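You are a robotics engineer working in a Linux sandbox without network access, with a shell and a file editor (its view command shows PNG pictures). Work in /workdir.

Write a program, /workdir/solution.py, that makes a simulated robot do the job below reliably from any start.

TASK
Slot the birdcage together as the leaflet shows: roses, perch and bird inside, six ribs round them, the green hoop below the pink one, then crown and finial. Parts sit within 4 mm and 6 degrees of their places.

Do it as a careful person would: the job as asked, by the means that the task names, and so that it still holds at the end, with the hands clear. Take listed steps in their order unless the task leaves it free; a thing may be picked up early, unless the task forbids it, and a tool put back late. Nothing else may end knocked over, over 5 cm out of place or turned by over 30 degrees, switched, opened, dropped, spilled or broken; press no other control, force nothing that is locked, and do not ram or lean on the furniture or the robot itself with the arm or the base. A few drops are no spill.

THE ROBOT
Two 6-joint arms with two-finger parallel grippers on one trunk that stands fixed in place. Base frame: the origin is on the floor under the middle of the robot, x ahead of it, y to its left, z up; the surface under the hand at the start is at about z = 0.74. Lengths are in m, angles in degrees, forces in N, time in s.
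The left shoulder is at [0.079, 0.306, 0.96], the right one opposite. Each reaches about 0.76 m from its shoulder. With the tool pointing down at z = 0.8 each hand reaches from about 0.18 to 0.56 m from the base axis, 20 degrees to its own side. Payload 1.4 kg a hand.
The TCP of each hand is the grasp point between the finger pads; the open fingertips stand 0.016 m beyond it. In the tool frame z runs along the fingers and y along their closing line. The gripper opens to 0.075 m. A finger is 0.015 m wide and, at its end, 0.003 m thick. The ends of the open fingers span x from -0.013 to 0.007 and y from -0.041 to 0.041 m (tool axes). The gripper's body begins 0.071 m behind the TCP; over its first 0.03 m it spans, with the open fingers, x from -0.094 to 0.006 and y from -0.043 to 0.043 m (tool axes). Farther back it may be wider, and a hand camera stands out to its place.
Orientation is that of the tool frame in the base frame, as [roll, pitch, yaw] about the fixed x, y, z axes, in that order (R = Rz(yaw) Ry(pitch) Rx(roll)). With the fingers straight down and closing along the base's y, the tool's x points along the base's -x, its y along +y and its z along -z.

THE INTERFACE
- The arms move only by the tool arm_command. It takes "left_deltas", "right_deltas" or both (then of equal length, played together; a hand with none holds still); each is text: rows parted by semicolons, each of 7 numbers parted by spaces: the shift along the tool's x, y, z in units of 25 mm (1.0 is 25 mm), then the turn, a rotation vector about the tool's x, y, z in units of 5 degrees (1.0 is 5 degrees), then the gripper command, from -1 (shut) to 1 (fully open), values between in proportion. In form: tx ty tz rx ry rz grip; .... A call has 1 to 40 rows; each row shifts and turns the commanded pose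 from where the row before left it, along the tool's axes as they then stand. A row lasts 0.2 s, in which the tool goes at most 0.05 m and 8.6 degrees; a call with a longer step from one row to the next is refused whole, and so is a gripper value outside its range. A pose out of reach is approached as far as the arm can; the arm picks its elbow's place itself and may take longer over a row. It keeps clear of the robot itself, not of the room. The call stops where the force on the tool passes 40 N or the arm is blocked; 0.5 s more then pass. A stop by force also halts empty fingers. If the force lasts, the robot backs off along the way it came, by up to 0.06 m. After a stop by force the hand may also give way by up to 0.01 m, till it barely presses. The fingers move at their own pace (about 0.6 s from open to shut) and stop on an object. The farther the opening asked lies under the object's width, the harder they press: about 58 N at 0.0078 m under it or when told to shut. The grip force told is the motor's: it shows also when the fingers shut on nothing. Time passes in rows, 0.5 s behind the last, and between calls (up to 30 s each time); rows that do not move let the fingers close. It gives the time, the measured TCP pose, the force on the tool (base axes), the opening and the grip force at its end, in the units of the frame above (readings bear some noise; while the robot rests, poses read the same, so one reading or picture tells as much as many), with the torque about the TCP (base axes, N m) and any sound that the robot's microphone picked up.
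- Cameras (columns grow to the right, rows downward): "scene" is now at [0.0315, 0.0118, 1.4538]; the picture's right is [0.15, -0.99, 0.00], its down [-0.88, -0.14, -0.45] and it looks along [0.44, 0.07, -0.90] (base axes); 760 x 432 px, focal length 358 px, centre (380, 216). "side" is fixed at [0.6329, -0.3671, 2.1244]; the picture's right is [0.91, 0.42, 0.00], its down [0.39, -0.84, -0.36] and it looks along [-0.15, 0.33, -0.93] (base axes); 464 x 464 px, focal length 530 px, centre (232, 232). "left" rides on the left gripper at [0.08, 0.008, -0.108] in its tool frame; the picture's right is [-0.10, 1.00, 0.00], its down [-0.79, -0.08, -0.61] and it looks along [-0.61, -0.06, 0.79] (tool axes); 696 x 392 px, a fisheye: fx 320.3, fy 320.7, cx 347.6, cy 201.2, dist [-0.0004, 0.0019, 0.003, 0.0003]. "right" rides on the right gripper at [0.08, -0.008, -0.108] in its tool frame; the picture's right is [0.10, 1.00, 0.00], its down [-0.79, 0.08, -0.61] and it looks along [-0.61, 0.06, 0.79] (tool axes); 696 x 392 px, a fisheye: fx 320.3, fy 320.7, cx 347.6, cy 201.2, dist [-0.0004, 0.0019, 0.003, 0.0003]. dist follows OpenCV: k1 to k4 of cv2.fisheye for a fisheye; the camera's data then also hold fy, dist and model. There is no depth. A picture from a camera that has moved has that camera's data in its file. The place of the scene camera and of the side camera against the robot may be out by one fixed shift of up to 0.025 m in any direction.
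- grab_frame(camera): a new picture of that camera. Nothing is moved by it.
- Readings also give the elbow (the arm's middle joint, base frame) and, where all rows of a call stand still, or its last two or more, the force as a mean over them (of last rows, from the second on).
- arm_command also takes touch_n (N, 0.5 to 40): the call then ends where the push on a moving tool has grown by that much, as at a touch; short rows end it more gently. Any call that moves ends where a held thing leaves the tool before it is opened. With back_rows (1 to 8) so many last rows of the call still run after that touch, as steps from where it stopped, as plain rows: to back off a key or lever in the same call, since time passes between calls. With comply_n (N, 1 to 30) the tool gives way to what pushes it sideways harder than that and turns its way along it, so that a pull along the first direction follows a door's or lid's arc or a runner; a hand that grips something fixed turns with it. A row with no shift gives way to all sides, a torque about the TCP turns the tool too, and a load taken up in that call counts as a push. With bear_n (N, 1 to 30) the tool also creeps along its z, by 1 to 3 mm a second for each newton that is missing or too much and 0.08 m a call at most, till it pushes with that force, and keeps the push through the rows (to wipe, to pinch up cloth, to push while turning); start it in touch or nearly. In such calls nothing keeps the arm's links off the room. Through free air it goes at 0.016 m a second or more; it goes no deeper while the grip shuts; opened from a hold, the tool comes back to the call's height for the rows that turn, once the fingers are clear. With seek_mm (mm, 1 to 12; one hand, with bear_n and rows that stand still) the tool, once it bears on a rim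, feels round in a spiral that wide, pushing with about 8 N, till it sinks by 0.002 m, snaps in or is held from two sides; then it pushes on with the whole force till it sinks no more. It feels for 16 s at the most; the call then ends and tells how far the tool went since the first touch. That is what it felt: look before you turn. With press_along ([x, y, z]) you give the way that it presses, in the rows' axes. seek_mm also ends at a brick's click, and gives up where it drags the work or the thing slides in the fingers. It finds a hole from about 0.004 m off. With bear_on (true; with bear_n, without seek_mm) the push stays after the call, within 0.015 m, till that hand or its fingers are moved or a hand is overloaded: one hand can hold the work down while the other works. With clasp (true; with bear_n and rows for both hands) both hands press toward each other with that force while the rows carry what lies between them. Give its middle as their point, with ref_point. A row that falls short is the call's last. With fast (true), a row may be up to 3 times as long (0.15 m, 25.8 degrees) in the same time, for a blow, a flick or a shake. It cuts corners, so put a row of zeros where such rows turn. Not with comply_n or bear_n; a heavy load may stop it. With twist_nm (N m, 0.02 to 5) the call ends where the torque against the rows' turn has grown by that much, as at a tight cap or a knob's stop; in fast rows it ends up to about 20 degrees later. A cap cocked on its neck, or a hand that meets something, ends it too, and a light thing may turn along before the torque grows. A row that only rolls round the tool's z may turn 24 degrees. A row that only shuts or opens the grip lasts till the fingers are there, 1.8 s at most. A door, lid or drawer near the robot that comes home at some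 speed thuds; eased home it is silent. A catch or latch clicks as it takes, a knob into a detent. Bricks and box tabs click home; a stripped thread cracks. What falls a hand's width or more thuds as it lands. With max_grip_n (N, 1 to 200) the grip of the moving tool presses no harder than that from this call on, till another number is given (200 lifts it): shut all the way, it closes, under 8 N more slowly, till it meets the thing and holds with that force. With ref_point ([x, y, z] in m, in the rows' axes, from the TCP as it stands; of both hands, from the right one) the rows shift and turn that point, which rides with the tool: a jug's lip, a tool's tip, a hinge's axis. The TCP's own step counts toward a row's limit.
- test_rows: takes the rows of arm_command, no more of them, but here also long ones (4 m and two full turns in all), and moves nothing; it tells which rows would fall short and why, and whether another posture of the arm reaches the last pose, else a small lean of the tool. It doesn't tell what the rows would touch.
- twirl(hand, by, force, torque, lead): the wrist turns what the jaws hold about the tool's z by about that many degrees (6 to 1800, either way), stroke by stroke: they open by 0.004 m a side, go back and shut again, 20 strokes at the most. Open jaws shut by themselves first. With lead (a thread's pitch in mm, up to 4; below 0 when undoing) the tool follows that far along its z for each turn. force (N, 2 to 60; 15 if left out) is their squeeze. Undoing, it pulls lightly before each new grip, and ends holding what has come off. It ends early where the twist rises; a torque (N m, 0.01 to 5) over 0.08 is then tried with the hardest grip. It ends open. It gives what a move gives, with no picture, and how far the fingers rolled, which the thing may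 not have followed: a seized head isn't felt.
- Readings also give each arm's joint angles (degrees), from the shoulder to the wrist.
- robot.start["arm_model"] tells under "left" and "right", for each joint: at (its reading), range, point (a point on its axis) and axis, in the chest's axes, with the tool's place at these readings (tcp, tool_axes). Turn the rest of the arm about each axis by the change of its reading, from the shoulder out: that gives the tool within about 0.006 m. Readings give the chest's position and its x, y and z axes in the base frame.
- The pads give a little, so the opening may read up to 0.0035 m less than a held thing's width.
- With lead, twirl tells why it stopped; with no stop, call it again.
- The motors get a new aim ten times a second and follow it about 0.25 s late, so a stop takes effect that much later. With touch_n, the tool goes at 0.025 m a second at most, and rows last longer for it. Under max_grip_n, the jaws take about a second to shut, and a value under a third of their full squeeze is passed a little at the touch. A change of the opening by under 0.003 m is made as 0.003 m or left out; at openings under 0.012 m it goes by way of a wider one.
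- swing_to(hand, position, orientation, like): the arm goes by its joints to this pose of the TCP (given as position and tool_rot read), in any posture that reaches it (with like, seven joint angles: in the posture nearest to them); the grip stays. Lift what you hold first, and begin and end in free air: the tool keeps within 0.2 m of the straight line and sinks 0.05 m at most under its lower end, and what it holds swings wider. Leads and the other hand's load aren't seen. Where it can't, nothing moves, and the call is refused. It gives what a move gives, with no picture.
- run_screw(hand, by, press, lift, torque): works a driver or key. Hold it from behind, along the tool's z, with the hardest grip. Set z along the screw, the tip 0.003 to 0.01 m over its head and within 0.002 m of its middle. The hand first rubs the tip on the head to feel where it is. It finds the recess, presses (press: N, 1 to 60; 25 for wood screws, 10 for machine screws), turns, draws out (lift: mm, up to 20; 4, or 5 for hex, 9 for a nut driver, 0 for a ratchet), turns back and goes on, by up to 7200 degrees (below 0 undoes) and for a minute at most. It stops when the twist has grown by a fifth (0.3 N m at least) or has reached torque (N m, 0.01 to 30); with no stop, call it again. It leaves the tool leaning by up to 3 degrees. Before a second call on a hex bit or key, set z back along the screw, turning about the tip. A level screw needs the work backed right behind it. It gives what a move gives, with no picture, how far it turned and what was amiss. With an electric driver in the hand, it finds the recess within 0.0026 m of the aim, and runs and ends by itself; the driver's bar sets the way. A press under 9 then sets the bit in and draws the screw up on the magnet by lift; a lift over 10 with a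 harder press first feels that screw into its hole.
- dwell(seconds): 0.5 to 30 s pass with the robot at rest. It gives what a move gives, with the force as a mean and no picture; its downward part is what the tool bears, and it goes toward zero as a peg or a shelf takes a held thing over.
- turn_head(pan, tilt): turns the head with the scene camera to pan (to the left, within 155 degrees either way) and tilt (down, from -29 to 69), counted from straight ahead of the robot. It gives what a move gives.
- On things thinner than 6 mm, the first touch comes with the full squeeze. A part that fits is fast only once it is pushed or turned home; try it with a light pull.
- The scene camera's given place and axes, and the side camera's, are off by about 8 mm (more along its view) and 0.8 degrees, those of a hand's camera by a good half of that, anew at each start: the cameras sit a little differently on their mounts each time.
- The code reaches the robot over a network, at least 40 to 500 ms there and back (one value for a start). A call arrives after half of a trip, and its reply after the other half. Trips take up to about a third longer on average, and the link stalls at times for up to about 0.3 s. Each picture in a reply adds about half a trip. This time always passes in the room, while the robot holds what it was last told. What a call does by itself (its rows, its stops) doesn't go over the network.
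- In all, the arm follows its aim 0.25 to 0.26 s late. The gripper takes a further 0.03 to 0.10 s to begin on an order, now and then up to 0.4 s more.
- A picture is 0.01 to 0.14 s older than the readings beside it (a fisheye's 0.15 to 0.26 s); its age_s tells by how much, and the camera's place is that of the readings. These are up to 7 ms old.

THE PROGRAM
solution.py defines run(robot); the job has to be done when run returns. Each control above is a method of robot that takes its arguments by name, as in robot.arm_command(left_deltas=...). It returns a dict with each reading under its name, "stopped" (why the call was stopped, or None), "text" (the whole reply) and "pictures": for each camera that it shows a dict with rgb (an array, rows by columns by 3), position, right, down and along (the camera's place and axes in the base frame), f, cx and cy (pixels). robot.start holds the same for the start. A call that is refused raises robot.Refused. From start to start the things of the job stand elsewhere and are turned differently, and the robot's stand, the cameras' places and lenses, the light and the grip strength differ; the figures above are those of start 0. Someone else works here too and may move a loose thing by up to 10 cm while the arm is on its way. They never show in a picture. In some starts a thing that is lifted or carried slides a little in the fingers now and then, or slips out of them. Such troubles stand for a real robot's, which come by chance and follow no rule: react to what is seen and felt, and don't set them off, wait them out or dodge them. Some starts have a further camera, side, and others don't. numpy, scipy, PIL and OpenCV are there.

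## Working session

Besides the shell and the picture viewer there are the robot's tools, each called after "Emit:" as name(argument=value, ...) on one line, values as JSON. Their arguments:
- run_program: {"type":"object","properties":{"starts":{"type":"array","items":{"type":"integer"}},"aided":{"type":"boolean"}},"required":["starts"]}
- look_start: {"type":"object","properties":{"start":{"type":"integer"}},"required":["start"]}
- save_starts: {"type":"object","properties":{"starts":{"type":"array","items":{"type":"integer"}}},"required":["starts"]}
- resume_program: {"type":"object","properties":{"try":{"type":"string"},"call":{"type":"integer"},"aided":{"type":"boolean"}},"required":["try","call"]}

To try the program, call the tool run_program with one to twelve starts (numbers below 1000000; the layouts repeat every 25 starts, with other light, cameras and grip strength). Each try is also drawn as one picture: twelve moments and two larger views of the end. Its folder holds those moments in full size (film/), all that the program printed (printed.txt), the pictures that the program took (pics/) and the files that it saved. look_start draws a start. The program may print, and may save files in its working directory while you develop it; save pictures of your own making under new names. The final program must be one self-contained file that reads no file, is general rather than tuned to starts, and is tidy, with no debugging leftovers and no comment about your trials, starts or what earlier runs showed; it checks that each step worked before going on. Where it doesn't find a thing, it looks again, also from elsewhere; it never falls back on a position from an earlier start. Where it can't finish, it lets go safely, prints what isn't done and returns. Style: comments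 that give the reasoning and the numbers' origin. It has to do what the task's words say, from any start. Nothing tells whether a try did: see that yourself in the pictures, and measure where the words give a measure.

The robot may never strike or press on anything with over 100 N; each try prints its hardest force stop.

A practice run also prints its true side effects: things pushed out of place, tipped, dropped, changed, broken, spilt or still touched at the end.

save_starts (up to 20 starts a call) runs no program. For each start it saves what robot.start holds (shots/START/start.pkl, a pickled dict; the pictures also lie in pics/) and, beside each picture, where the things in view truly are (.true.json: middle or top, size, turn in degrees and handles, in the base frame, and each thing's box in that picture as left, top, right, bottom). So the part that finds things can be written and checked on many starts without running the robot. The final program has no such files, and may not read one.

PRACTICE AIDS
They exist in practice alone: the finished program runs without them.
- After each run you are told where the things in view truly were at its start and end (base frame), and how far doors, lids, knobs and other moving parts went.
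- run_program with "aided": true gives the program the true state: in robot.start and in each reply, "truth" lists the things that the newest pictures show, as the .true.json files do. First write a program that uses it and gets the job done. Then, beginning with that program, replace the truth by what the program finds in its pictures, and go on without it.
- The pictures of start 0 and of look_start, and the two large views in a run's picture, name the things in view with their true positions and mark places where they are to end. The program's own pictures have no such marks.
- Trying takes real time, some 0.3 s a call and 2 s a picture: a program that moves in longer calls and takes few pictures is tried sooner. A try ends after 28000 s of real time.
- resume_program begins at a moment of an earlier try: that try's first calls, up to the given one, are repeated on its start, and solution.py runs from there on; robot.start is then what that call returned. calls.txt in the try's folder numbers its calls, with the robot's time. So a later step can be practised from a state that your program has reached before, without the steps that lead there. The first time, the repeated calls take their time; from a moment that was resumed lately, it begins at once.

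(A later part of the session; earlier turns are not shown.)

```bash
cd /workdir && cat src/a_geom.py src/b_view.py src/c_board.py src/d_arm.py src/e_shapes.py
```

```text
import collections
import contextlib
import copy
import functools
import itertools

import cv2
import numpy as np
from scipy.linalg import block_diag
from scipy.spatial import ConvexHull, cKDTree
from scipy.spatial.distance import cdist
from scipy.spatial.transform import Rotation

# ----------------------------------------------------------------------------------------------
# Poses. Lengths are in mm and angles in degrees throughout; a pose is a 4 x 4 matrix.
# ----------------------------------------------------------------------------------------------

X, Y, Z = np.eye(3)


def unit(v):
    v = np.asarray(v, float)
    return v / (np.linalg.norm(v, axis=-1, keepdims=True) + 1e-12)


def turn(vector):
    """Rotation matrix of a rotation vector in degrees."""
    return cv2.Rodrigues(np.radians(np.asarray(vector, float)))[0]


def turn_of(R):
    return np.degrees(Rotation.from_matrix(R).as_rotvec())


def pose(R=None, p=(0, 0, 0)):
    T = np.eye(4)
    if R is not None:
        T[:3, :3] = R
    T[:3, 3] = p
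    return T


def inverse(T):
    return pose(T[:3, :3].T, -T[:3, :3].T @ T[:3, 3])


def carry(T, points):
    return np.asarray(points, float) @ T[:3, :3].T + T[:3, 3]


def shifted(T, by):
    return pose(T[:3, :3], T[:3, 3] + by)


def nudged(T, step, about=None):
    """T turned by step[3:] about a point (its own origin by default) and shifted by step[:3]."""
    about = T[:3, 3] if about is None else about
    R = turn(step[3:])
    return pose(R @ T[:3, :3], R @ (T[:3, 3] - about) + about + step[:3])


def step_between(A, B):
    """The step that nudges A into B."""
    return np.r_[B[:3, 3] - A[:3, 3], turn_of(B[:3, :3] @ A[:3, :3].T)]


def spread_of(mm, degrees, R=np.eye(3)):
    """The covariance of a step, from its spreads along and about the axes of R."""
    both = np.kron(np.eye(2), R)
    return both @ np.diag(np.r_[np.broadcast_to(mm, 3), np.broadcast_to(degrees, 3)] ** 2.0) @ both.T


def spread_at(covariance, offset):
    """The same uncertainty, told for steps about a point that lies offset away."""
    lever = np.eye(6)
    lever[:3, 3:] = np.radians(np.cross(np.eye(3), offset)).T
    return lever @ covariance @ lever.T


def spread_turned(covariance, R):
    both = np.kron(np.eye(2), R)
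    return both @ covariance @ both.T


def angle_between(a, b):
    return np.degrees(np.arccos(np.clip(np.sum(unit(a) * unit(b), -1), -1, 1)))


def swing(a, b):
    """The smallest rotation that takes direction a to direction b."""
    axis = np.cross(a, b)
    if np.linalg.norm(axis) < 1e-9:
        axis = np.cross(a, [0.3, 0.5, 0.8])
    return turn(unit(axis) * angle_between(a, b))


def heading(degrees):
    a = np.radians(degrees)
    return np.stack([np.cos(a), np.sin(a), np.zeros_like(a)], -1)


# ----------------------------------------------------------------------------------------------
# Pictures
# ----------------------------------------------------------------------------------------------

class View:
    """A picture with its lens, and the camera's pose T in whatever frame is being worked in."""

    def __init__(self, picture):
        self.rgb = np.asarray(picture["rgb"], np.float32)
        self.height, self.width = self.rgb.shape[:2]
        self.f = np.array([picture["f"], picture.get("fy", picture["f"])], float)
        self.centre = np.array([picture["cx"], picture["cy"]], float)
        self.dist = picture.get("dist")
        u, _, vt = np.linalg.svd(np.c_[picture["right"], picture["down"], picture["along"]])
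        self.told = pose(u @ vt, np.asarray(picture["position"], float) * 1000)
        self.T = self.told.copy()
        self.screens = []                 # the two grippers, as (solid, pose)
        self.arms = (), ()                # the centres and radii of balls that stand for the arms in view
        self.balanced = None              # rgb scaled so that the cage's floor would be (1, 1, 1)

    def _bend(self, angle):
        k, a2 = self.dist, angle * angle
        return 1 + a2 * (k[0] + a2 * (k[1] + a2 * (k[2] + a2 * k[3])))

    def pixels(self, points, T=None):
        T = self.T if T is None else T
        c = (np.asarray(points, float) - T[:3, 3]) @ T[:3, :3]
        if self.dist is None:
            scale = 1 / np.maximum(c[..., 2], 1e-3)
        else:
            r = np.hypot(c[..., 0], c[..., 1]) + 1e-9
            angle = np.arctan2(r, c[..., 2])
            scale = angle * self._bend(angle) / r
        return c[..., :2] * scale[..., None] * self.f + self.centre

    def own_rays(self, pixels):
        """Unit rays in the camera's axes."""
        m = (np.asarray(pixels, float) - self.centre) / self.f
        if self.dist is None:
            return unit(np.concatenate([m, np.ones_like(m[..., :1])], -1))
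        r = angle = np.linalg.norm(m, axis=-1, keepdims=True) + 1e-9
        for _ in range(4):
            angle = r / self._bend(angle)
        return np.concatenate([m / r * np.sin(angle), np.cos(angle)], -1)

    def rays(self, pixels):
        return self.own_rays(pixels) @ self.T[:3, :3].T

    def on_level(self, pixels, z):
        """Where the rays of these pixels meet the level plane at height z."""
        d = self.rays(pixels)
        return self.T[:3, 3] + d * (z - self.T[2, 3]) / np.minimum(d[..., 2:], -1e-3)

    def shows(self, pixels, margin=3):
        inside = ((pixels >= margin) & (pixels <= [self.width - 1 - margin, self.height - 1 - margin])).all(-1)
        if self.dist is not None:
            # The fisheye's image circle ends about 350 px from the centre.
            inside &= np.linalg.norm(pixels - self.centre, axis=-1) < 335
        return inside


def sample(image, pixels):
    """Bilinear look-up at an array of pixels of any shape."""
    flat = np.clip(pixels.reshape(-1, 2), -10, 2000).astype(np.float32)
    width = 512
    padded = np.resize(flat, (-(-max(len(flat), 1) // width), width, 2)) if len(flat) else np.zeros((1, 1, 2), "f")
    out = cv2.remap(image, padded, None, cv2.INTER_LINEAR, borderMode=cv2.BORDER_REPLICATE)
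    return out.reshape((-1,) + image.shape[2:])[:len(flat)].reshape(pixels.shape[:-1] + image.shape[2:])


# ----------------------------------------------------------------------------------------------
# The craft board. Its frame is the one that all work is done in: origin on the mat under the middle
# of the cage floor, x away from the robot, z up. The sizes were measured against the mat's grid.
# ----------------------------------------------------------------------------------------------

MAT = (-214.8, 145.4, -449.6, 449.6)      # x from, x to, y from, y to
MAT_THICKNESS, TABLE_HEIGHT = 6, 740
GRID, CELL = (-195, 125, -430, 430), 20   # the outermost grid lines, and their pitch
FLOOR_RADIUS, FLOOR_TOP = 82, 25.2
ROSE_RADIUS, SLOT_RADIUS = 29, 58         # from the floor's middle to the roses' holes and the ribs' slots
RACK, RACK_TOP = (-35, 5.5, 125, 395.5), 20
STRIP, STRIP_TOP = (-178.2, -151.6, -139.8, 200.3), 12
STRIP_HOLES = [(-165, y, STRIP_TOP) for y in range(-120, 181, 60)]
RAILS = [((-60, 80, y + side - 4, y + side + 4), 8) for y in (-187, -366) for side in (-34, 34)]   # under the hoops
BATTENS = [(RACK, RACK_TOP), (STRIP, STRIP_TOP), *RAILS]


def in_box(p, box, grow=0.0):
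    return ((p[..., 0] > box[0] - grow) & (p[..., 0] < box[1] + grow)
            & (p[..., 1] > box[2] - grow) & (p[..., 1] < box[3] + grow))


def ground_under(points):
    return np.where(in_box(points, MAT, 3), 0.0, -MAT_THICKNESS)


def support_under(points):
    """The height of what a thing would come to lie on: table, mat, a batten or the cage's floor."""
    z = np.where(np.hypot(points[..., 0], points[..., 1]) < FLOOR_RADIUS, FLOOR_TOP, ground_under(points))
    for box, top in BATTENS:
        z = np.where(in_box(points, box), top, z)
    return z


def mat_mask(view):
    """The mat is the only teal thing: green well over red, blue between the two."""
    r, g, b = cv2.split(cv2.GaussianBlur(view.rgb, (0, 0), 1.2) + 4)
    return (g > 1.14 * r) & (g > 0.99 * b) & (b > 0.93 * r) & (g > 20)


def white_of(view):
    """The colour that the cage's floor has in this light, from the mat's, or None with too little mat in view."""
    mat = mat_mask(view)
    return np.median(view.rgb[mat], 0) * np.float32([2.95, 1.95, 2.17]) if mat.sum() > 5000 else None


def sees_mat(eye, rays):
    """Which rays end on bare mat, given the fixtures that stand on it."""
    slope = rays[:, :2] / np.maximum(-rays[:, 2:], 1e-3)
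    bare = in_box(eye[:2] + slope * (eye[2] + MAT_THICKNESS / 2), MAT, 1.0)
    for share in (0, 0.5, 1):
        bare &= np.hypot(*(eye[:2] + slope * (eye[2] - share * FLOOR_TOP)).T) > FLOOR_RADIUS
        bare &= ~in_box(eye[:2] + slope * (eye[2] - share * RACK_TOP), RACK)
        bare &= ~in_box(eye[:2] + slope * (eye[2] - share * STRIP_TOP), STRIP)
    return bare


def find_board(views):
    """The board's rough pose in the base frame: the one that best explains which pixels are teal."""
    looks = []
    for view in views:
        v, u = np.mgrid[4:view.height:9, 4:view.width:9].reshape(2, -1)
        rays = view.own_rays(np.c_[u, v]) @ view.told[:3, :3].T
        use = (rays[:, 2] < -0.3) & (view.rgb[v, u].max(1) > 45)
        looks.append((view.told[:3, 3], rays[use], mat_mask(view)[v, u][use]))

    def placed(x, y, yaw):
        return pose(turn(Z * yaw), [x, y, TABLE_HEIGHT + MAT_THICKNESS])

    def cost(place):
        back, total = inverse(placed(*place)), 0
        for eye, rays, teal in looks:
            bare = sees_mat(carry(back, eye), rays @ back[:3, :3].T)
            total += np.sum(teal & ~bare) + 0.3 * np.sum(bare & ~teal)      # arms and parts hide some mat
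        return total

    best = min(itertools.product(range(350, 651, 60), range(-240, 241, 60), (-15, 0, 15)), key=cost)
    for step in (30, 30, 15, 15, 8, 4):
        best = min((best + np.array(d) * [step, step, step / 6] for d in itertools.product((0, -1, 1), repeat=3)), key=cost)
    return placed(*best)


# ----------------------------------------------------------------------------------------------
# The arms. Link lengths are those of robot.start["arm_model"]; poses here are in the base frame.
# Joints: azimuth, shoulder, elbow, wrist pitch, wrist yaw, roll.
# ----------------------------------------------------------------------------------------------

HANDS = ("left", "right")
OTHER = {"left": "right", "right": "left"}
SHOULDER = {"left": np.array([60.0, 300, 960]), "right": np.array([60.0, -300, 960])}
SHOULDER_OUT, UPPER_ARM, WRIST_LINK = 20, 264, 74
FOREARM, FOREARM_BEND = np.hypot(245, 60), np.arctan2(60, 245)
WRIST_TO_TCP = np.array([44, 0, 166.3])
JOINT_LOW = np.array([-140, -88, 14, -88, -88, -118.0])   # an elbow under 14 degrees is past stretched
JOINT_HIGH = np.array([140, 118, 175, 88, 88, 118.0])


def about(axis, radians):
    """Rotation matrices about one coordinate axis, for an array of angles."""
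    c, s = np.cos(radians), np.sin(radians)
    i, j = (axis + 1) % 3, (axis + 2) % 3
    R = np.zeros(np.shape(radians) + (3, 3))
    R[..., axis, axis], R[..., i, i], R[..., j, j], R[..., j, i], R[..., i, j] = 1, c, c, s, -s
    return R


def joints_for(hand, T):
    """Joint angles for an array of tool poses, and how many degrees each stays clear of the limits."""
    R, wrist = T[..., :3, :3], T[..., :3, 3] - T[..., :3, :3] @ WRIST_TO_TCP - SHOULDER[hand]
    azimuth = np.arctan2(wrist[..., 1], wrist[..., 0])
    R = about(2, -azimuth) @ R
    yaw, pitch = np.arcsin(np.clip(R[..., 1, 2], -1, 1)), np.arctan2(-R[..., 2, 2], R[..., 0, 2])
    out = np.hypot(wrist[..., 0], wrist[..., 1]) - SHOULDER_OUT - WRIST_LINK * np.cos(pitch)
    up = wrist[..., 2] + WRIST_LINK * np.sin(pitch)
    span = np.hypot(out, up)
    inner = np.arccos(np.clip((UPPER_ARM ** 2 + FOREARM ** 2 - span ** 2) / (2 * UPPER_ARM * FOREARM), -1, 1))
    shoulder = np.arctan2(out, up) - np.arctan2(FOREARM * np.sin(inner), UPPER_ARM - FOREARM * np.cos(inner))
    elbow = np.pi - inner + FOREARM_BEND
    rest = about(1, -np.pi / 2) @ about(2, -yaw) @ about(1, -pitch) @ R
    q = np.degrees(np.stack([azimuth, shoulder, elbow, pitch - shoulder - elbow + np.pi / 2, yaw,
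                             np.arctan2(rest[..., 1, 0], rest[..., 0, 0])], -1))
    room = np.minimum(q - JOINT_LOW, JOINT_HIGH - q)
    room[..., 2] -= 15 * (q[..., 2] < 60)                 # near full stretch a few mm cost many degrees
    return q, room.min(-1)


def chain(hand, joints):
    """For an array of postures: a point on each joint's axis, the axes, and the tool's pose."""
    q = np.moveaxis(np.radians(joints), -1, 0)
    slope, pitch = q[1] + q[2] - np.pi / 2 - FOREARM_BEND, q[1] + q[2] + q[3] - np.pi / 2
    plane = about(2, q[0])
    falls = np.stack([0 * slope, 0 * slope, q[1] - np.pi / 2, slope, pitch, pitch], -1)
    links = about(1, falls)[..., 0] * np.array([0, SHOULDER_OUT, UPPER_ARM, FOREARM, WRIST_LINK, 0])[:, None]
    points = SHOULDER[hand] + np.cumsum(links, -2) @ np.swapaxes(plane, -1, -2)
    wrist = plane @ about(1, pitch)
    T = np.zeros(np.shape(pitch) + (4, 4))
    T[..., :3, :3] = wrist @ about(2, q[4]) @ about(1, np.pi / 2) @ about(2, q[5])
    T[..., :3, 3], T[..., 3, 3] = points[..., 5, :] + T[..., :3, :3] @ WRIST_TO_TCP, 1
    axes = np.stack([plane[..., 2], plane[..., 1], plane[..., 1], plane[..., 1], wrist[..., 2], T[..., :3, 2]], -2)
    return points, axes, T


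def tool_turn(towards, tilt, roll=0.0):
    """The tool leaning from straight down towards a heading, its camera behind and below when roll is 0."""
    return turn(Z * towards) @ turn(-Y * tilt) @ turn(Y * 180) @ turn(Z * roll)


class ArmError:
    """Learns, from located pictures, how far the true tool pose lies from the one that the motors tell.

    A Gaussian process in the base frame: joint offsets, sag under gravity and a shift of the whole board explain
    most of it; a part that is smooth in the posture and a part that fades with travel take the rest."""

    def __init__(self, hand, read):
        self.hand, self.sights, self.solved = hand, [], None
        self.last_joints, self.travel, self.play = joints_for(hand, read)[0], 0.0, 0.0

    def _after(self, joints):
        """The degrees travelled in all, and the side to which the azimuth's gear play (0.3 degrees) is taken up."""
        change = joints - self.last_joints
        return self.travel + np.abs(change).max(), np.clip(self.play + change[0] / 0.15, -1, 1)

    def moved_to(self, read):
        joints = joints_for(self.hand, read)[0]
        (self.travel, self.play), self.last_joints = self._after(joints), joints

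    def _terms(self, read):
        joints = joints_for(self.hand, read)[0]
        points, axes, T = chain(self.hand, joints)
        J = np.c_[np.radians(np.cross(axes, T[:3, 3] - points)), axes].T
        masses = np.array([points[2], points[3], carry(T, [-44, 0, -100])])
        carried = np.array([[0, 0, 0], [1.5, 1, 1], [0, 1, 1], [0, 0, 1], [0, 0, 1], [0, 0, 0.3]])
        load = (np.einsum("jmk,jk->jm", np.cross(masses - points[:, None], -Z), axes) * carried).sum(1)
        whole = np.eye(6)
        whole[:3, 3:] = np.radians(np.cross(np.eye(3), T[:3, 3] - SHOULDER[self.hand])).T
        travel, play = self._after(joints)
        linear = np.c_[2.0 * J, J * load / [1, 1000, 500, 150, 150, 40], whole * [10, 10, 4, 0.7, 0.7, 1],
                       np.kron(np.eye(2), T[:3, :3]) * [0.7, 0.7, 0.7, 0.3, 0.3, 0.3], 0.1 * play * J[:, 0]]
        return joints, travel, linear, np.c_[J * [0.5, 0.5, 0.7, 1, 1, 1], np.diag([2.5, 2.5, 2.5, 0.2, 0.2, 0.2])]

    @staticmethod
    def _kernel(a, b):
        apart = np.sum(((a[0][:, None] - b[0]) / 35) ** 2, -1)
        near = 0.2 ** 2 * np.exp(-0.5 * apart) + 0.15 ** 2 * np.exp(-np.abs(a[1][:, None] - b[1]) / 60)
        return (np.concatenate(a[2]) @ np.concatenate(b[2]).T
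                + np.kron(near, np.ones((6, 6))) * (np.concatenate(a[3]) @ np.concatenate(b[3]).T))

    def learn(self, read, true, covariance):
        self.sights = self.sights[-39:] + [(*self._terms(read), step_between(read, true), covariance)]
        known = [np.array(column) for column in zip(*self.sights)]
        gain = np.linalg.inv(self._kernel(known, known) + block_diag(*known[5]))
        self.solved = known, gain, gain @ known[4].ravel()

    def true_pose(self, read):
        """The likeliest true pose for a reading, and its covariance."""
        here = [np.array([term]) for term in self._terms(read)]
        if self.solved is None:
            return read, self._kernel(here, here)
        known, gain, weights = self.solved
        link = self._kernel(here, known)
        return nudged(read, link @ weights), self._kernel(here, here) - link @ gain @ link.T

    def reading_for(self, true):
        read = true
        for _ in range(3):
            read = nudged(read, step_between(self.true_pose(read)[0], true))
        return read
# ----------------------------------------------------------------------------------------------
# Shapes. Everything is a union of convex pieces, which serves for outlines, for what hides what, and
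# for clearance. Sizes come from close pictures taken against the mat's grid. A part's origin is the
# point where it sits when it is in its place, z up.
# ----------------------------------------------------------------------------------------------

# Colours after white balance, as log(red/green), log(blue/green), their spreads, and a range of log brightness.
COLOURS = {
    "white": (0.00, 0.03, 0.10, 0.10, -1.2, 0.6),
    "dark": (0.00, 0.00, 0.15, 0.15, -3.0, -1.0),
    "hole": (0.00, 0.00, 0.15, 0.15, -3.0, -0.6),
    "mat": (-0.36, -0.11, 0.10, 0.08, -1.9, -0.3),
    "gold": (0.22, -0.70, 0.16, 0.25, -1.6, 0.4),
    "wood": (0.15, -0.22, 0.14, 0.16, -1.6, 0.4),
    "orange": (0.35, -0.60, 0.20, 0.30, -1.5, 0.3),
    "blue": (-0.45, 0.30, 0.22, 0.14, -1.6, 0.3),
    "rose": (0.48, 0.25, 0.22, 0.14, -2.2, 0.3),
    "stem": (-0.10, -0.35, 0.18, 0.20, -2.8, -0.9),
    "pink": (0.33, 0.08, 0.13, 0.07, -1.5, 0.4),
    "green": (-0.22, -0.26, 0.10, 0.09, -1.5, 0.4),
}
COLOUR_NAMES = list(COLOURS)
COLOUR_TABLE = np.array(list(COLOURS.values()), np.float32)


class Solid:
    """pieces: (corner points, colour). rough(points) tells by how many mm the real outline may stray."""

    def __init__(self, pieces, rough=None):
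        hulls = [ConvexHull(corners) for corners, _ in pieces]
        self.corners = [h.points[h.vertices] for h in hulls]
        self.planes = [np.unique(h.equations.round(5), axis=0) for h in hulls]
        self.colours = np.array([COLOUR_NAMES.index(colour) for _, colour in pieces])
        self.middles = np.array([(c.min(0) + c.max(0)) / 2 for c in self.corners])
        self.radii = np.array([np.linalg.norm(c - m, axis=1).max() for c, m in zip(self.corners, self.middles)])
        self.all_corners = np.vstack(self.corners)
        self.middle = (self.all_corners.min(0) + self.all_corners.max(0)) / 2
        self.radius = np.linalg.norm(self.all_corners - self.middle, axis=1).max()
        self.rough = rough or (lambda points: np.zeros(len(points)))
        self._triangles = np.vstack([h.points[h.simplices] for h in hulls])
        self._skins = {}

    def skin(self, spacing=2.5):
        """Points on the surface, about one to a cube of that size."""
        if spacing not in self._skins:
            sides = self._triangles[:, 1:] - self._triangles[:, :1]
            area = np.linalg.norm(np.cross(sides[:, 0], sides[:, 1]), axis=1) / 2
            dice = np.random.default_rng(0)
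            which = dice.choice(len(area), int(6 * area.sum() / spacing ** 2), p=area / area.sum())
            points = np.einsum("nk,nkj->nj", dice.dirichlet((1, 1, 1), len(which)), self._triangles[which])
            self._skins[spacing] = points[np.unique(np.round(points / spacing), axis=0, return_index=True)[1]]
        return self._skins[spacing]

    def cast(self, T, eye, rays):
        """How far each ray goes till it meets the solid at pose T, and the colour that it meets (-1: none)."""
        eye, rays = (eye - T[:3, 3]) @ T[:3, :3], rays @ T[:3, :3]
        distance, colour = np.full(len(rays), np.inf), np.full(len(rays), -1)
        if not np.any(np.sum((self.middle - eye) ** 2) - (rays @ (self.middle - eye)) ** 2 < self.radius ** 2):
            return distance, colour
        offsets = self.middles - eye
        along = rays @ offsets.T
        near = (np.sum(offsets ** 2, 1) - along ** 2 < self.radii ** 2) & (along > -self.radii)
        for k in np.nonzero(near.any(0))[0]:
            those, planes = np.nonzero(near[:, k])[0], self.planes[k]
            slope = rays[those] @ planes[:, :3].T
            at = -(planes[:, :3] @ eye + planes[:, 3]) / np.where(slope == 0, 1e-12, slope)
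            enters, leaves = np.where(slope < 0, at, 0).max(1), np.where(slope >= 0, at, np.inf).min(1)
            hit = (enters < leaves) & (enters < distance[those])
            distance[those[hit]], colour[those[hit]] = enters[hit], self.colours[k]
        return distance, colour


def lathe(profile, sides=20):
    """Corners of a body of revolution; profile is (z, radius) pairs. The polygon has the circle's mean radius."""
    ring = heading(np.arange(sides) * 360 / sides) * (1 + (np.pi / sides) ** 2 / 3)
    return np.vstack([ring * r + Z * z for z, r in profile])


def block(x, y, z):
    return np.array(list(itertools.product(x, y, z)), float)


def egg(centre, radii, pitch=0.0):
    ball = lathe([(np.sin(a), np.cos(a)) for a in np.radians(np.arange(-80, 81, 20))], 16) * 1.01
    return ball * radii @ turn(-Y * pitch).T + centre


def peg(radius, length, colour="wood"):
    return lathe([(-length, 0.5 * radius), (0.25 * radius - length, 0.85 * radius),
                  (0.6 * radius - length, radius), (0.5, radius)], 12), colour


def make_rose():
    return Solid([peg(2.25, 8, "stem"), (lathe([(0, 6.1), (2, 6.1), (5, 4.8), (7, 4.8)]), "stem"),
                  (lathe([(7, 5.5), (9.5, 8.8), (13, 11.6), (16.5, 13.2), (20, 10.5), (24, 5.5)]), "rose")],
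                 rough=lambda p: np.interp(p[:, 2], [6, 13], [0, 1.5]))


def make_perch():
    return Solid([peg(3.5, 10), (lathe([(0, 9), (3.5, 9), (6.5, 6)]), "gold"),
                  (lathe([(6, 6), (18, 6.8), (37, 5.8)]), "gold"), (lathe([(37, 5.8), (42, 8), (51, 8)]), "gold")])


def make_bird():
    tail = np.vstack([block([-13], [-4.5, 4.5], [11, 13.5]), block([-26], [-6, 6], [17, 19.5])])
    beak = lathe([(0, 2.2), (6.5, 0.3)], 8) @ turn(Y * 90).T + [19.5, 0, 26]
    return Solid([peg(2.5, 8), (lathe([(0, 6), (5, 5)]), "gold"), (egg([1, 0, 14], [17, 10, 11], 20), "blue"),
                  (egg([13.5, 0, 26.7], [7.2, 7.2, 7.2]), "blue"), (beak, "orange"), (tail, "blue"),
                  (egg([-2, 8.8, 15], [13, 2.2, 6], 10), "blue"), (egg([-2, -8.8, 15], [13, 2.2, 6], 10), "blue")])


def make_finial():
    return Solid([peg(2.5, 8), (lathe([(0, 6.5), (2, 6.5), (5, 3.5)]), "white"),
                  (lathe([(5, 3.5), (8, 6), (12, 7.7), (15, 8), (19, 7.4), (24, 5.2), (28, 2.5)]), "white"),
                  (lathe([(28, 2.5), (29.5, 3.6), (32, 0.6)], 12), "white")])


def make_crown():
    return Solid([(lathe([(0, 27.5), (11, 27.5), (15, 25), (18.5, 18), (20.5, 9), (21, 3)], 36), "gold")])


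# A rib, as rungs from its outer to its inner edge: (distance from the cage's axis, height over the floor).
RIB_RUNGS = np.array([
    [66, -18, 50, -18], [66, 0, 50, 0], [72, 0, 44.2, 0], [72, 2.5, 44.2, 2.5], [72, 7, 52.7, 7], [72, 25, 54.7, 25],
    [72, 35, 55, 35], [66, 35, 55, 35], [66, 42, 55.2, 42], [66, 70, 52.7, 70], [66, 87, 51.3, 87],
    [60, 87, 51.3, 87], [60, 105, 50.7, 105], [57.7, 119, 48.7, 117], [51.5, 131, 43.7, 127],
    [42, 142, 33.7, 137], [30.7, 149.5, 21.7, 143], [30.7, 155, 11, 144.5], [20.2, 155, 11, 155],
    [20.2, 161, 11, 161], [17.7, 164.7, 11, 165]])
RIB_THICKNESS = 4


def make_rib():
    """The origin is the middle of the tab at the shoulder; x points out of the cage."""
    pieces = []
    for low, high in zip(RIB_RUNGS, RIB_RUNGS[1:]):
        if (low[1::2] != high[1::2]).any():
            quad = np.r_[low, high].reshape(4, 2)
            pieces.append(([(r - SLOT_RADIUS, side * RIB_THICKNESS / 2, z) for r, z in quad for side in (-1, 1)], "white"))
    return Solid(pieces)


def make_hoop(inner, colour):
    """A flat ring 6 mm thick with a scalloped rim and two tabs along x."""
    pieces = [([heading(a + b) * r + Z * z for b in (-5, 5) for r in (inner + 0.15, inner + 10.5) for z in (0, 6)], colour)
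              for a in range(0, 360, 10)]
    pieces += [(block([side * (inner + 8), side * (inner + 35)], [-7, 7], [0, 6]), colour) for side in (-1, 1)]
    return Solid(pieces, rough=lambda p: 1.0 * (np.abs(np.hypot(p[:, 0], p[:, 1]) - inner - 10.5) < 2))


GREEN_INNER, PINK_INNER = 66.5, 60.5
SOLIDS = {"rose": make_rose(), "perch": make_perch(), "bird": make_bird(), "rib": make_rib(),
          "green hoop": make_hoop(GREEN_INNER, "green"), "pink hoop": make_hoop(PINK_INNER, "pink"),
          "crown": make_crown(), "finial": make_finial()}

FIXTURES = Solid([(lathe([(0, FLOOR_RADIUS), (FLOOR_TOP, FLOOR_RADIUS)], 48), "white"),
                  (lathe([(0, FLOOR_RADIUS + 4), (5, FLOOR_RADIUS + 4)], 48), "white")]
                 + [(block(box[:2], box[2:], [0, top]), "wood") for box, top in BATTENS])

# A finger in the tool's frame, from its tip back: z, x of its back edge, thickness. Its front edge is at x = 6.
FINGER = np.array([[16, -5.4, 2.4], [8, -12.6, 3.85], [0, -19.2, 5.3], [-10, -26, 7], [-20, -37, 10.9],
                   [-33, -54, 16.3], [-48, -95, 22.6], [-66, -95, 28]])
FINGER_FRONT, WIDEST = 6, 75


@functools.lru_cache(64)
def gripper_solid(opening):
    pieces = [(block([-90, 5], [-48, 48], [-88, -62]), "dark"),
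              (lathe([(-200, 29), (-88, 29)], 10) - X * 44, "dark")]
    for side in (-1, 1):
        for rows in (FINGER[:4], FINGER[3:6], FINGER[5:]):
            pieces.append(([(x, side * (opening / 2 + y), z) for z, back, thick in rows
                            for x in (FINGER_FRONT, back) for y in (0, thick)], "dark"))
    return Solid(pieces)
```

```bash
cd /workdir && cat src/f_fit.py src/g_room.py
```

```text
# ----------------------------------------------------------------------------------------------
# Fitting a shape's outline to the edges in one or more pictures
# ----------------------------------------------------------------------------------------------

def likeness(rgb, colour):
    """From 0 to 1: how well white-balanced colours go with an entry (or array of entries) of COLOURS."""
    log, entry = np.log(np.maximum(rgb, 0) + 0.04), COLOUR_TABLE[colour]
    light = np.log(np.maximum(rgb.mean(-1), 0) + 0.04)
    off = (((log[..., 0] - log[..., 1] - entry[..., 0]) / entry[..., 2]) ** 2
           + ((log[..., 2] - log[..., 1] - entry[..., 1]) / entry[..., 3]) ** 2
           + ((light - np.clip(light, entry[..., 4], entry[..., 5])) / 0.2) ** 2)
    return np.exp(-0.5 * np.maximum(off - 1, 0))


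def behind_balls(eye, rays, distance, balls):
    offsets = np.reshape(balls[0], (-1, 3)) - eye
    along = rays @ offsets.T
    return ((np.sum(offsets ** 2, 1) - along ** 2 < np.square(balls[1])) & (along > balls[1])
            & (along < np.reshape(distance, (-1, 1)))).any(1)


def in_sight(eye, points, screens, balls, slack=1.0):
    rays, distance = unit(points - eye), np.linalg.norm(points - eye, axis=1)
    free = ~behind_balls(eye, rays, distance, balls)
    for solid, T in screens:
        free[free] = solid.cast(T, eye, rays[free])[0] > distance[free] - slack
    return free


def unhidden(view, points, screens, slack=1.0):
    """Which points the camera sees past the arms and the given (solid, pose) pairs."""
    free = view.shows(view.pixels(points))
    free[free] = in_sight(view.T[:3, 3], points[free], screens, view.arms, slack)
    return free


def outline(solid, T, view, screens=(), pitch=2.0):
    """Visible outline points about pitch pixels apart: place, outward direction, colour inside, roughness."""
    eye = view.T[:3, 3]
    local_eye = (eye - T[:3, 3]) @ T[:3, :3]
    points, outward, colours = [], [], []
    for corners, middle, colour in zip(solid.corners, solid.middles, solid.colours):
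        sight, offsets = unit(middle - local_eye), corners - local_eye
        right = unit(np.array([sight[1] - 0.3 * sight[2], 0.5 * sight[2] - sight[0], 0.3 * sight[0] - 0.5 * sight[1]]))
        flat = offsets @ np.array([right, np.cross(sight, right)]).T / np.maximum(offsets @ sight, 1)[:, None] * view.f[0]
        loop = cv2.convexHull(flat.astype(np.float32), returnPoints=False)[:, 0]
        loop = np.r_[loop, loop[0]]
        way = np.r_[0, np.cumsum(np.linalg.norm(np.diff(flat[loop], axis=0), axis=1) + 1e-9)]
        stops = np.arange(min(pitch, way[-1]) / 2, way[-1], pitch)
        k = np.searchsorted(way, stops) - 1
        edges = corners[loop[k + 1]] - corners[loop[k]]
        found = corners[loop[k]] + edges * ((stops - way[k]) / (way[k + 1] - way[k]))[:, None]
        points.append(found)
        outward.append(np.cross(edges, found - local_eye))
        colours.append(np.full(len(found), colour))
    local, colours = np.vstack(points), np.concatenate(colours)
    points, outward = carry(T, local), unit(np.vstack(outward)) @ T[:3, :3].T
    distance = np.linalg.norm(points - eye, axis=1)
    pixel = (distance / view.f[0])[:, None] * outward
    keep = solid.cast(T, eye, unit(points + 1.0 * pixel - eye))[1] != colours
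    reach, inside = solid.cast(T, eye, unit(points[keep] - 1.0 * pixel[keep] - eye))
    keep[keep] = (inside == colours[keep]) & (reach > distance[keep] - 0.6 * solid.radius - 3)
    for side in (-2, 2):
        keep[keep] = unhidden(view, points[keep] + side * pixel[keep], screens)
    return points[keep], outward[keep], colours[keep], solid.rough(local[keep])


GRID_LINE = -1      # in place of a colour: a thin light line on the mat rather than an edge


def edge_strength(line, colours):
    """Along rows of colours half a pixel apart: a signal that peaks at edges, and each place's worth as one."""
    inside, outside = (line[:, :-8] + line[:, 1:-7]) / 2, (line[:, 8:] + line[:, 7:-1]) / 2
    change, tint = line[:, 6:-2] + line[:, 5:-3] - line[:, 3:-5] - line[:, 2:-6], unit(inside + outside + 0.05)
    size = np.sqrt(np.sum(change ** 2, -1) + 3 * np.sum(np.cross(change, tint) ** 2, -1))
    # Thin lines and shadows leave the tint alike on both sides, so tint counts more than brightness.
    jump = outside - inside
    contrast = np.sqrt(np.sum(jump ** 2, -1) + 12 * np.sum(np.cross(jump, tint) ** 2, -1))
    contrast /= np.linalg.norm(inside + outside, axis=-1) / 2 + 0.15
    weight = (contrast ** 2 / (contrast ** 2 + 0.2 ** 2) * (0.15 + 0.85 * likeness(inside, colours[:, None]))
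              * (1 - 0.5 * likeness(outside, colours[:, None])))
    return size, weight


def line_strength(line):
    light = np.log(line.sum(-1) + 0.1)
    ridge = (light[:, 3:-5] + light[:, 4:-4] + light[:, 5:-3]) / 3 - (light[:, :-8] + light[:, 8:]) / 2
    sides = np.minimum(*(likeness(side, COLOUR_NAMES.index("mat")) for side in (line[:, :-8], line[:, 8:])))
    return ridge, sides * np.maximum(ridge, 0) ** 2 / (ridge ** 2 + 0.035 ** 2)


def edge_candidates(view, pixels, normals, colours, reach):
    """The four likeliest edges on each search line: offsets (px) and weights from 0 to 1."""
    step = 0.5
    offsets = np.arange(-reach - 3, reach + 3.01, step)
    spots, along = pixels[:, None] + offsets[:, None] * normals[:, None], normals[:, None, ::-1] * [1, -1]
    if colours[0] == GRID_LINE:
        size, weight = line_strength(sum(sample(view.balanced, spots + k * along) for k in (-2.4, -0.8, 0.8, 2.4)) / 4)
    else:
        size, weight = edge_strength(sum(sample(view.balanced, spots + k * along) for k in (-0.5, 0.5)) / 2, colours)
    before, here, after = size[:, :-2], size[:, 1:-1], size[:, 2:]
    weight = weight[:, 1:-1] * ((here > before) & (here >= after))
    places = offsets[5:-5] + step * np.clip((before - after) / np.minimum(2 * (before + after - 2 * here), -1e-9), -1, 1)
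    best = np.argsort(-weight, 1)[:, :4]
    return np.take_along_axis(places, best, 1), np.take_along_axis(weight, best, 1)


Fit = collections.namedtuple("Fit", "T covariance support count")


def fit_edges(outlines, guess, covariance, rounds=4, tries=1500):
    """The pose near guess whose outlines lie best on edges. outlines(T) gives (view, outline) pairs.

    covariance is the guess's, for a step about its origin. support is the share of the outline that found its edge."""
    dice, prior = np.random.default_rng(1), np.linalg.inv(covariance)
    T, spread = guess, covariance
    for round_ in range(rounds):
        J, places, weights, blur = [], [], [], []
        for view, (points, outward, colours, rough) in outlines(T):
            if len(points):
                pixels = view.pixels(points)
                normals = view.pixels(points + 0.1 * outward) - pixels
                scale = np.linalg.norm(normals, axis=1) * 10
                J.append(np.c_[outward, np.radians(np.cross(points - T[:3, 3], outward))] * scale[:, None])
                reach = int(np.clip(2.5 * np.sqrt(np.sum(J[-1] @ spread * J[-1], 1).max()) + 3, 4, 40))
                found = edge_candidates(view, pixels, unit(normals), colours, reach)
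                places.append(found[0]), weights.append(found[1]), blur.append(rough * scale)
        if sum(map(len, J)) < 12:
            return Fit(guess, covariance, 0.0, 0)
        J, places, weights, blur = np.vstack(J), np.vstack(places), np.vstack(weights), np.concatenate(blur)
        home, x = step_between(T, guess), np.zeros(6)
        # Neighbouring points err together: about ten of them count as one measurement.
        worth = 0.1
        if round_ < rounds - 2:
            some = slice(None, None, len(J) // 150 + 1)
            cloud = spread
            for width in (2.5, 1.8, 1.3):
                steps = np.vstack([x, x + dice.standard_normal((tries, 6)) @ np.linalg.cholesky(cloud).T])
                miss = ((steps @ J[some].T)[..., None] - places[some]).astype(np.float32)
                score = (weights[some] * np.exp(-0.5 * miss ** 2 / (width ** 2 + blur[some, None] ** 2))).max(2).mean(1)
                score = 3 * worth * len(J) * score - 0.5 * np.sum((steps - home) @ prior * (steps - home), 1)
                top = steps[np.argsort(-score)[:25]]
                x, cloud = top[0], (top - top[0]).T @ (top - top[0]) / len(top) + 0.003 * spread
        for width in (1.5, 1.5, 1.0, 1.0, 0.8, 0.8):
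            variance = (width ** 2 + blur ** 2)[:, None]
            miss = places - (J @ x)[:, None]
            match = weights * np.exp(-0.5 * miss ** 2 / variance)
            share = worth * match / (match.sum(1, keepdims=True) + 0.12) / (0.4 ** 2 + blur[:, None] ** 2)
            H = (J.T * share.sum(1)) @ J + prior
            x = x + np.linalg.solve(H, J.T @ (share * miss).sum(1) + prior @ (home - x))
        T, spread = nudged(T, x), 0.12 * spread + 4 * np.linalg.inv(H)
    support = np.minimum(1.6 * (weights * np.exp(-0.5 * miss ** 2 / (1.2 ** 2 + blur[:, None] ** 2))).max(1), 1)
    return Fit(T, np.linalg.inv(H), support.mean(), len(J))


def fit_solid(solid, guess, covariance, views, screens=(), **options):
    """Each view brings its own fingers as screens; further screens are whatever else may stand in the way."""
    pitch = 2.0 if solid.radius < 50 else 3.5
    return fit_edges(lambda T: [(v, outline(solid, T, v, [*v.screens, *screens], pitch)) for v in views],
                     guess, covariance, **options)


def board_marks():
    """Points 1 mm apart on the board's sharp edges and grid lines: place, tangent, outward direction, colour."""
    marks = []

    def line(a, b, colour):
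        a, b = np.array(a, float), np.array(b, float)
        count = int(np.linalg.norm(b - a))
        marks.append(np.c_[a + (np.arange(count)[:, None] + 0.5) / count * (b - a),
                           np.tile(np.r_[unit(b - a), np.cross(unit(b - a), Z), colour], (count, 1))])

    def box(sides, z, colour, T=np.eye(4)):
        corners = carry(T, [(sides[i], sides[j], z) for i, j in ((0, 2), (1, 2), (1, 3), (0, 3), (0, 2))])
        for a, b in zip(corners, corners[1:]):
            line(a, b, COLOUR_NAMES.index(colour))

    def circle(centre, radius, colour):
        out = heading(np.arange(0, 360, 57.3 / radius))
        marks.append(np.c_[centre + radius * out, np.cross(Z, out), out, np.full(len(out), COLOUR_NAMES.index(colour))])

    box(MAT, 0, "mat"), box(RACK, RACK_TOP, "wood"), box(STRIP, STRIP_TOP, "wood")
    circle(Z * FLOOR_TOP, FLOOR_RADIUS, "white"), circle(Z * FLOOR_TOP, 3.55, "hole")
    for angle in (60, -60, 180):
        circle(heading(angle) * ROSE_RADIUS + Z * FLOOR_TOP, 2.6, "hole")
    for angle in range(30, 360, 60):
        box((SLOT_RADIUS - 8.1, SLOT_RADIUS + 8.1, -2, 2), FLOOR_TOP, "hole", pose(turn(Z * angle)))
    for x in np.arange(GRID[0], GRID[1] + 1, CELL):
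        line((x, GRID[2], 0), (x, GRID[3], 0), GRID_LINE)
    for y in np.arange(GRID[2], GRID[3] + 1, CELL):
        line((GRID[0], y, 0), (GRID[1], y, 0), GRID_LINE)
    marks = np.vstack(marks)
    return marks[:, :3], marks[:, 3:6], marks[:, 6:9], marks[:, 9].astype(int)


MARKS = board_marks()
LOCATED = 0.58          # a true fit of the board has a support of 0.65 to 0.95, one that is a cell off about 0.5


def locate_camera(view, covariance, screens=()):
    """Fits the board into a picture taken from about view.T. Returns a Fit of the camera's pose."""
    points, tangents, outward, colours = MARKS
    eye, pixels = view.T[:3, 3], view.pixels(points)
    across = unit(np.cross(tangents, points - eye))
    squeeze = np.sum(across * outward, 1)
    across *= np.sign(squeeze)[:, None]
    scale = view.f[0] / np.linalg.norm(points - eye, axis=1)
    # Thinned out evenly in the picture; the floor's holes count most, as they are what the parts go into.
    pitch = np.select([colours == GRID_LINE, colours == COLOUR_NAMES.index("hole")], [9.0, 1.5], 5.0)
    way = np.cumsum(np.minimum(np.linalg.norm(view.pixels(points + tangents) - pixels, axis=1) / pitch, 1))
    keep = (np.diff(np.floor(way), prepend=0) > 0) & view.shows(pixels, 6)
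    keep &= np.abs(squeeze) * scale * np.select([colours == GRID_LINE, pitch < 2], [CELL / 7, 4.6 / 2.5], 10) > 1
    keep[keep] = unhidden(view, points[keep] + 0.3 * Z, [(FIXTURES, np.eye(4)), *view.screens, *screens], 3)

    def outlines(*groups):
        return lambda T: [(view, (carry(T, points[g]), across[g] @ T[:3, :3].T, colours[g], rough + np.zeros(g.sum())))
                          for g, rough in groups]

    holes = pitch < 2
    edges, lines = [(keep & ~holes & (colours != GRID_LINE), 0.6), (keep & holes, 0.1)], [(keep & (colours == GRID_LINE), 0)]
    # The edges say which cell of the grid it is; the grid then gives the fine fit.
    covariance, T = spread_at(covariance, -eye), np.eye(4)
    if np.trace(covariance[:3, :3]) > 3 * 3.0 ** 2:
        coarse = fit_edges(outlines(*edges), T, covariance, 4)
        T, covariance = coarse.T, np.linalg.inv(np.linalg.inv(12 * coarse.covariance) + np.linalg.inv(covariance))
    fit = fit_edges(outlines(*edges, *lines), T, covariance, 3, 600)
    return Fit(inverse(fit.T) @ view.T, spread_at(fit.covariance, eye), fit.support, fit.count)


# Where the hand cameras are meant to sit, as the start's data give it. Each is really some mm off.
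MOUNT = {"left": pose(turn([-28.47, -31.37, 91.74]), [79.9, 7.7, -107.6]),
         "right": pose(turn([-30.55, -27.71, 81.08]), [79.9, -7.7, -107.6])}


def find_mount(hand, views):
    """The camera's true place on the gripper, from the outline of the open fingers in its own pictures."""
    def finger_edges(view, T):
        z, low = np.arange(15, -48, -1.0), np.arange(15, -20, -0.7)
        thick, back = np.interp(-z, -FINGER[:, 0], FINGER[:, 2]), np.interp(low, [-20, -10, 0, 8, 16],
                                                                            [-31.8, -25.6, -19.2, -12.6, -5.4])
        points, outward = [], []
        for side in (-1, 1):
            for curve, out in ((np.c_[0 * z + FINGER_FRONT, side * (view.opening / 2 + thick), z], side * Y),
                               (np.c_[back, 0 * low + side * view.opening / 2, low], -side * Y)):
                curve = carry(T, curve)
                across = unit(np.cross(np.gradient(curve, axis=0), curve - view.T[:3, 3]))
                points.append(curve), outward.append(across * np.sign(across @ out)[:, None])
        points = np.vstack(points)
        return points, np.vstack(outward), np.full(len(points), COLOUR_NAMES.index("dark")), np.zeros(len(points))

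    views = [copy.copy(view) for view in views]
    for view in views:
        view.T = MOUNT[hand]
    fit = fit_edges(lambda T: [(v, finger_edges(v, T)) for v in views], np.eye(4),
                    spread_at(spread_of(4.5, 0.3), -MOUNT[hand][:3, 3]), 5)
    return inverse(fit.T) @ MOUNT[hand], fit.support
# ----------------------------------------------------------------------------------------------
# Clearance. An arm is a set of balls; what stands around is a cloud of surface points.
# ----------------------------------------------------------------------------------------------

@functools.lru_cache(256)
def gripper_balls(opening):
    """Centres in the tool's frame and radii, for the fingers, the body, the camera and its stalk."""
    balls, z = [], 14.8
    while z > -62:
        back, thick = (np.interp(-z, -FINGER[:, 0], FINGER[:, k]) for k in (1, 2))
        r = thick / 2
        count = int((FINGER_FRONT - back - thick) / max(4, 1.4 * r)) + 2
        balls += [(x, side * (opening / 2 + r), z, r)
                  for x in np.linspace(FINGER_FRONT - r, back + r, count) for side in (-1, 1)]
        z -= max(3.5, 1.3 * r)
    balls += [(x, y, -75, 16) for x in (-8, -30, -52, -76) for y in (-35, -12, 12, 35)]
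    balls += [(-44, 0, z, 32) for z in (-105, -130, -155, -180)]
    balls += [(x, 0, -120, 10) for x in (0, 15, 30, 45, 60)] + [(82, y, -110, 22) for y in (-6, 6)]
    balls = np.array(balls)
    return balls[:, :3], balls[:, 3]


OUTERMOST = np.array([[0, 0, 14, 0], [82, 0, -110, 22], [-44, 0, -180, 32],
                      *([x, y, -75, 16] for x in (-8, -76) for y in (-35, 35))], float)


def place_all(poses, points):
    return points @ np.swapaxes(poses[:, :3, :3], 1, 2) + poses[:, None, :3, 3]


def arm_balls(hand, board, poses, opening):
    """The whole arm's balls in the board's frame, for an array of tool poses."""
    points, axes, _ = chain(hand, joints_for(hand, board @ poses)[0])
    shoulder, elbow, wrist, fork = points[:, 1], points[:, 2], points[:, 3], points[:, 4]
    links = np.stack([shoulder + s * (elbow - shoulder) for s in (0.4, 0.7, 1)]
                     + [elbow + s * (wrist - elbow) for s in (0.2, 0.4, 0.6, 0.8, 1)] + [fork + 42 * axes[:, 4]], 1)
    centres, radii = gripper_balls(round(opening))
    return (np.concatenate([place_all(poses, centres), carry(inverse(board), links)], 1),
            np.r_[radii, 48, 48, 52, 48, 45, 45, 42, 42, 38])


BASE_PLATE_FRONT, BASE_PLATE_Z = 178, (700, 850)          # base frame, with the margin that the robot keeps
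LEAFLET_FRONT = MAT[1] + 45                               # the leaflet stands behind the mat


class Room:
    """What a hand has to keep clear of: things as (solid, pose) pairs, and perhaps the other arm's balls."""

    def __init__(self, board, things, other_arm=None):
        self.board, self.other_arm = board, other_arm
        self.tree = cKDTree(np.vstack([np.zeros((0, 3))] + [carry(T, solid.skin()) for solid, T in things]))

    def arm_gaps(self, centres, radii):
        others, sizes = self.other_arm
        return ((cdist(centres.reshape(-1, 3), others) - sizes).min(1).reshape(centres.shape[:2]) - radii).min(1)

    def gaps(self, centres, radii):
        """The least gap for each row of balls; gaps over 30 mm aren't told apart."""
        gap = np.full(centres.shape[:2], 30.0)
        for those in (radii < 12, radii >= 12):
            if those.any():
                far = 30 + radii[those].max()
                gap[:, those] = np.minimum(self.tree.query(centres[:, those], distance_upper_bound=far)[0], far) - radii[those]
        # It does no harm if a fingertip or a load grazes the mat, so for them it counts as a little lower.
        gap = np.minimum(gap, centres[..., 2] - ground_under(centres) - radii + 2.5 * (radii < 3))
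        gap = np.minimum(gap, np.maximum(LEAFLET_FRONT - centres[..., 0], centres[..., 2] - 350) - radii)
        x, _, z = np.moveaxis(carry(self.board, centres), -1, 0)
        plate = np.hypot(np.maximum(x - BASE_PLATE_FRONT, 0), np.abs(z - np.clip(z, *BASE_PLATE_Z)))
        gap = np.minimum(np.minimum(gap, plate - radii).min(1), 30)
        return gap if self.other_arm is None or not len(gap) else np.minimum(gap, self.arm_gaps(centres, radii))

    def roughly_clear(self, poses, margin):
        """A quick first sieve for tool poses, by the gripper's outermost balls alone."""
        return self.gaps(place_all(poses, OUTERMOST[:, :3]), OUTERMOST[:, 3]) > margin

    def clearance(self, hand, poses, opening, load=None):
        """For each tool pose the least gap round the arm and its load (a solid and its pose in the tool)."""
        gap = self.gaps(*arm_balls(hand, self.board, poses, opening))
        if load is not None:
            points = carry(load[1], load[0].skin(5.0))
            gap = np.minimum(gap, self.gaps(place_all(poses, points), np.zeros(len(points))))
        return gap


def straight(A, B, step=10.0):
    """Poses on the straight way from A to B, without A."""
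    change = step_between(A, B)
    count = int(max(np.linalg.norm(change[:3]) / step, np.linalg.norm(change[3:]) / 3)) + 1
    return np.array([nudged(A, change * k / count) for k in range(1, count + 1)])


def by_joints(hand, board, A, B):
    """Poses on the way that turns each joint evenly from A to B, without A."""
    a, b = joints_for(hand, board @ np.array([A, B]))[0]
    count = int(np.abs(b - a).max() / 2) + 1
    return np.concatenate([inverse(board) @ chain(hand, a + np.arange(1, count)[:, None] / count * (b - a))[2], [B]])


def find_way(room, hand, A, B, opening, load=None):
    """A way from A to B that stays in reach and 20 mm clear of everything (less near its ends), or None."""
    ends = room.clearance(hand, np.array([A, B]), opening, load)
    least_room = min(3.0, *joints_for(hand, room.board @ np.array([A, B]))[1]) - 1

    def fine(way):
        if joints_for(hand, room.board @ way)[1].min() < least_room:
            return False
        away = [np.linalg.norm(way[:, :3, 3] - end[:3, 3], axis=1) for end in (A, B)]
        need = np.minimum(20, np.minimum(*(gap - 1.5 + 0.25 * np.maximum(d - 25, 0) for gap, d in zip(ends, away))))
        return all((room.clearance(hand, way[k::4], opening, load) >= need[k::4]).all() for k in range(min(4, len(way))))

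    def exits(T):
        return [T] + [shifted(T, Z * up - T[:3, 2] * back)
                      for up, back in ((40, 0), (15, 40), (90, 0), (60, 60), (150, 0), (130, 70), (220, 30))]

    def length(stops):
        return np.abs(np.diff(joints_for(hand, room.board @ np.array(stops))[0], axis=0)).max(1).sum()

    starts = [T for T in exits(A) if T is A or fine(straight(A, T))]
    goals = [T for T in exits(B) if T is B or fine(straight(B, T))]
    routes = sorted(([a, b] for a in starts for b in goals), key=lambda r: length([A, *r, B]))
    dice, joints = np.random.default_rng(2), joints_for(hand, room.board @ np.array([A, B]))[0]
    detours = []
    for _ in range(150):
        middle = joints.mean(0) + dice.normal(0, [25, 20, 20, 20, 25, 25]) - [0, 15, 0, 0, 0, 0]
        middle = inverse(room.board) @ chain(hand, np.clip(middle, JOINT_LOW + 20, JOINT_HIGH - 10))[2]
        detours.append([starts[dice.integers(len(starts))], middle, goals[dice.integers(len(goals))]])
    for route in itertools.chain(routes, sorted(detours, key=lambda r: length([A, *r, B]))):
        way = np.concatenate([by_joints(hand, room.board, a, b) for a, b in zip(route, route[1:])])
        if fine(way):
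            return np.concatenate([straight(A, route[0]), way, straight(route[-1], B)])
    return None
```

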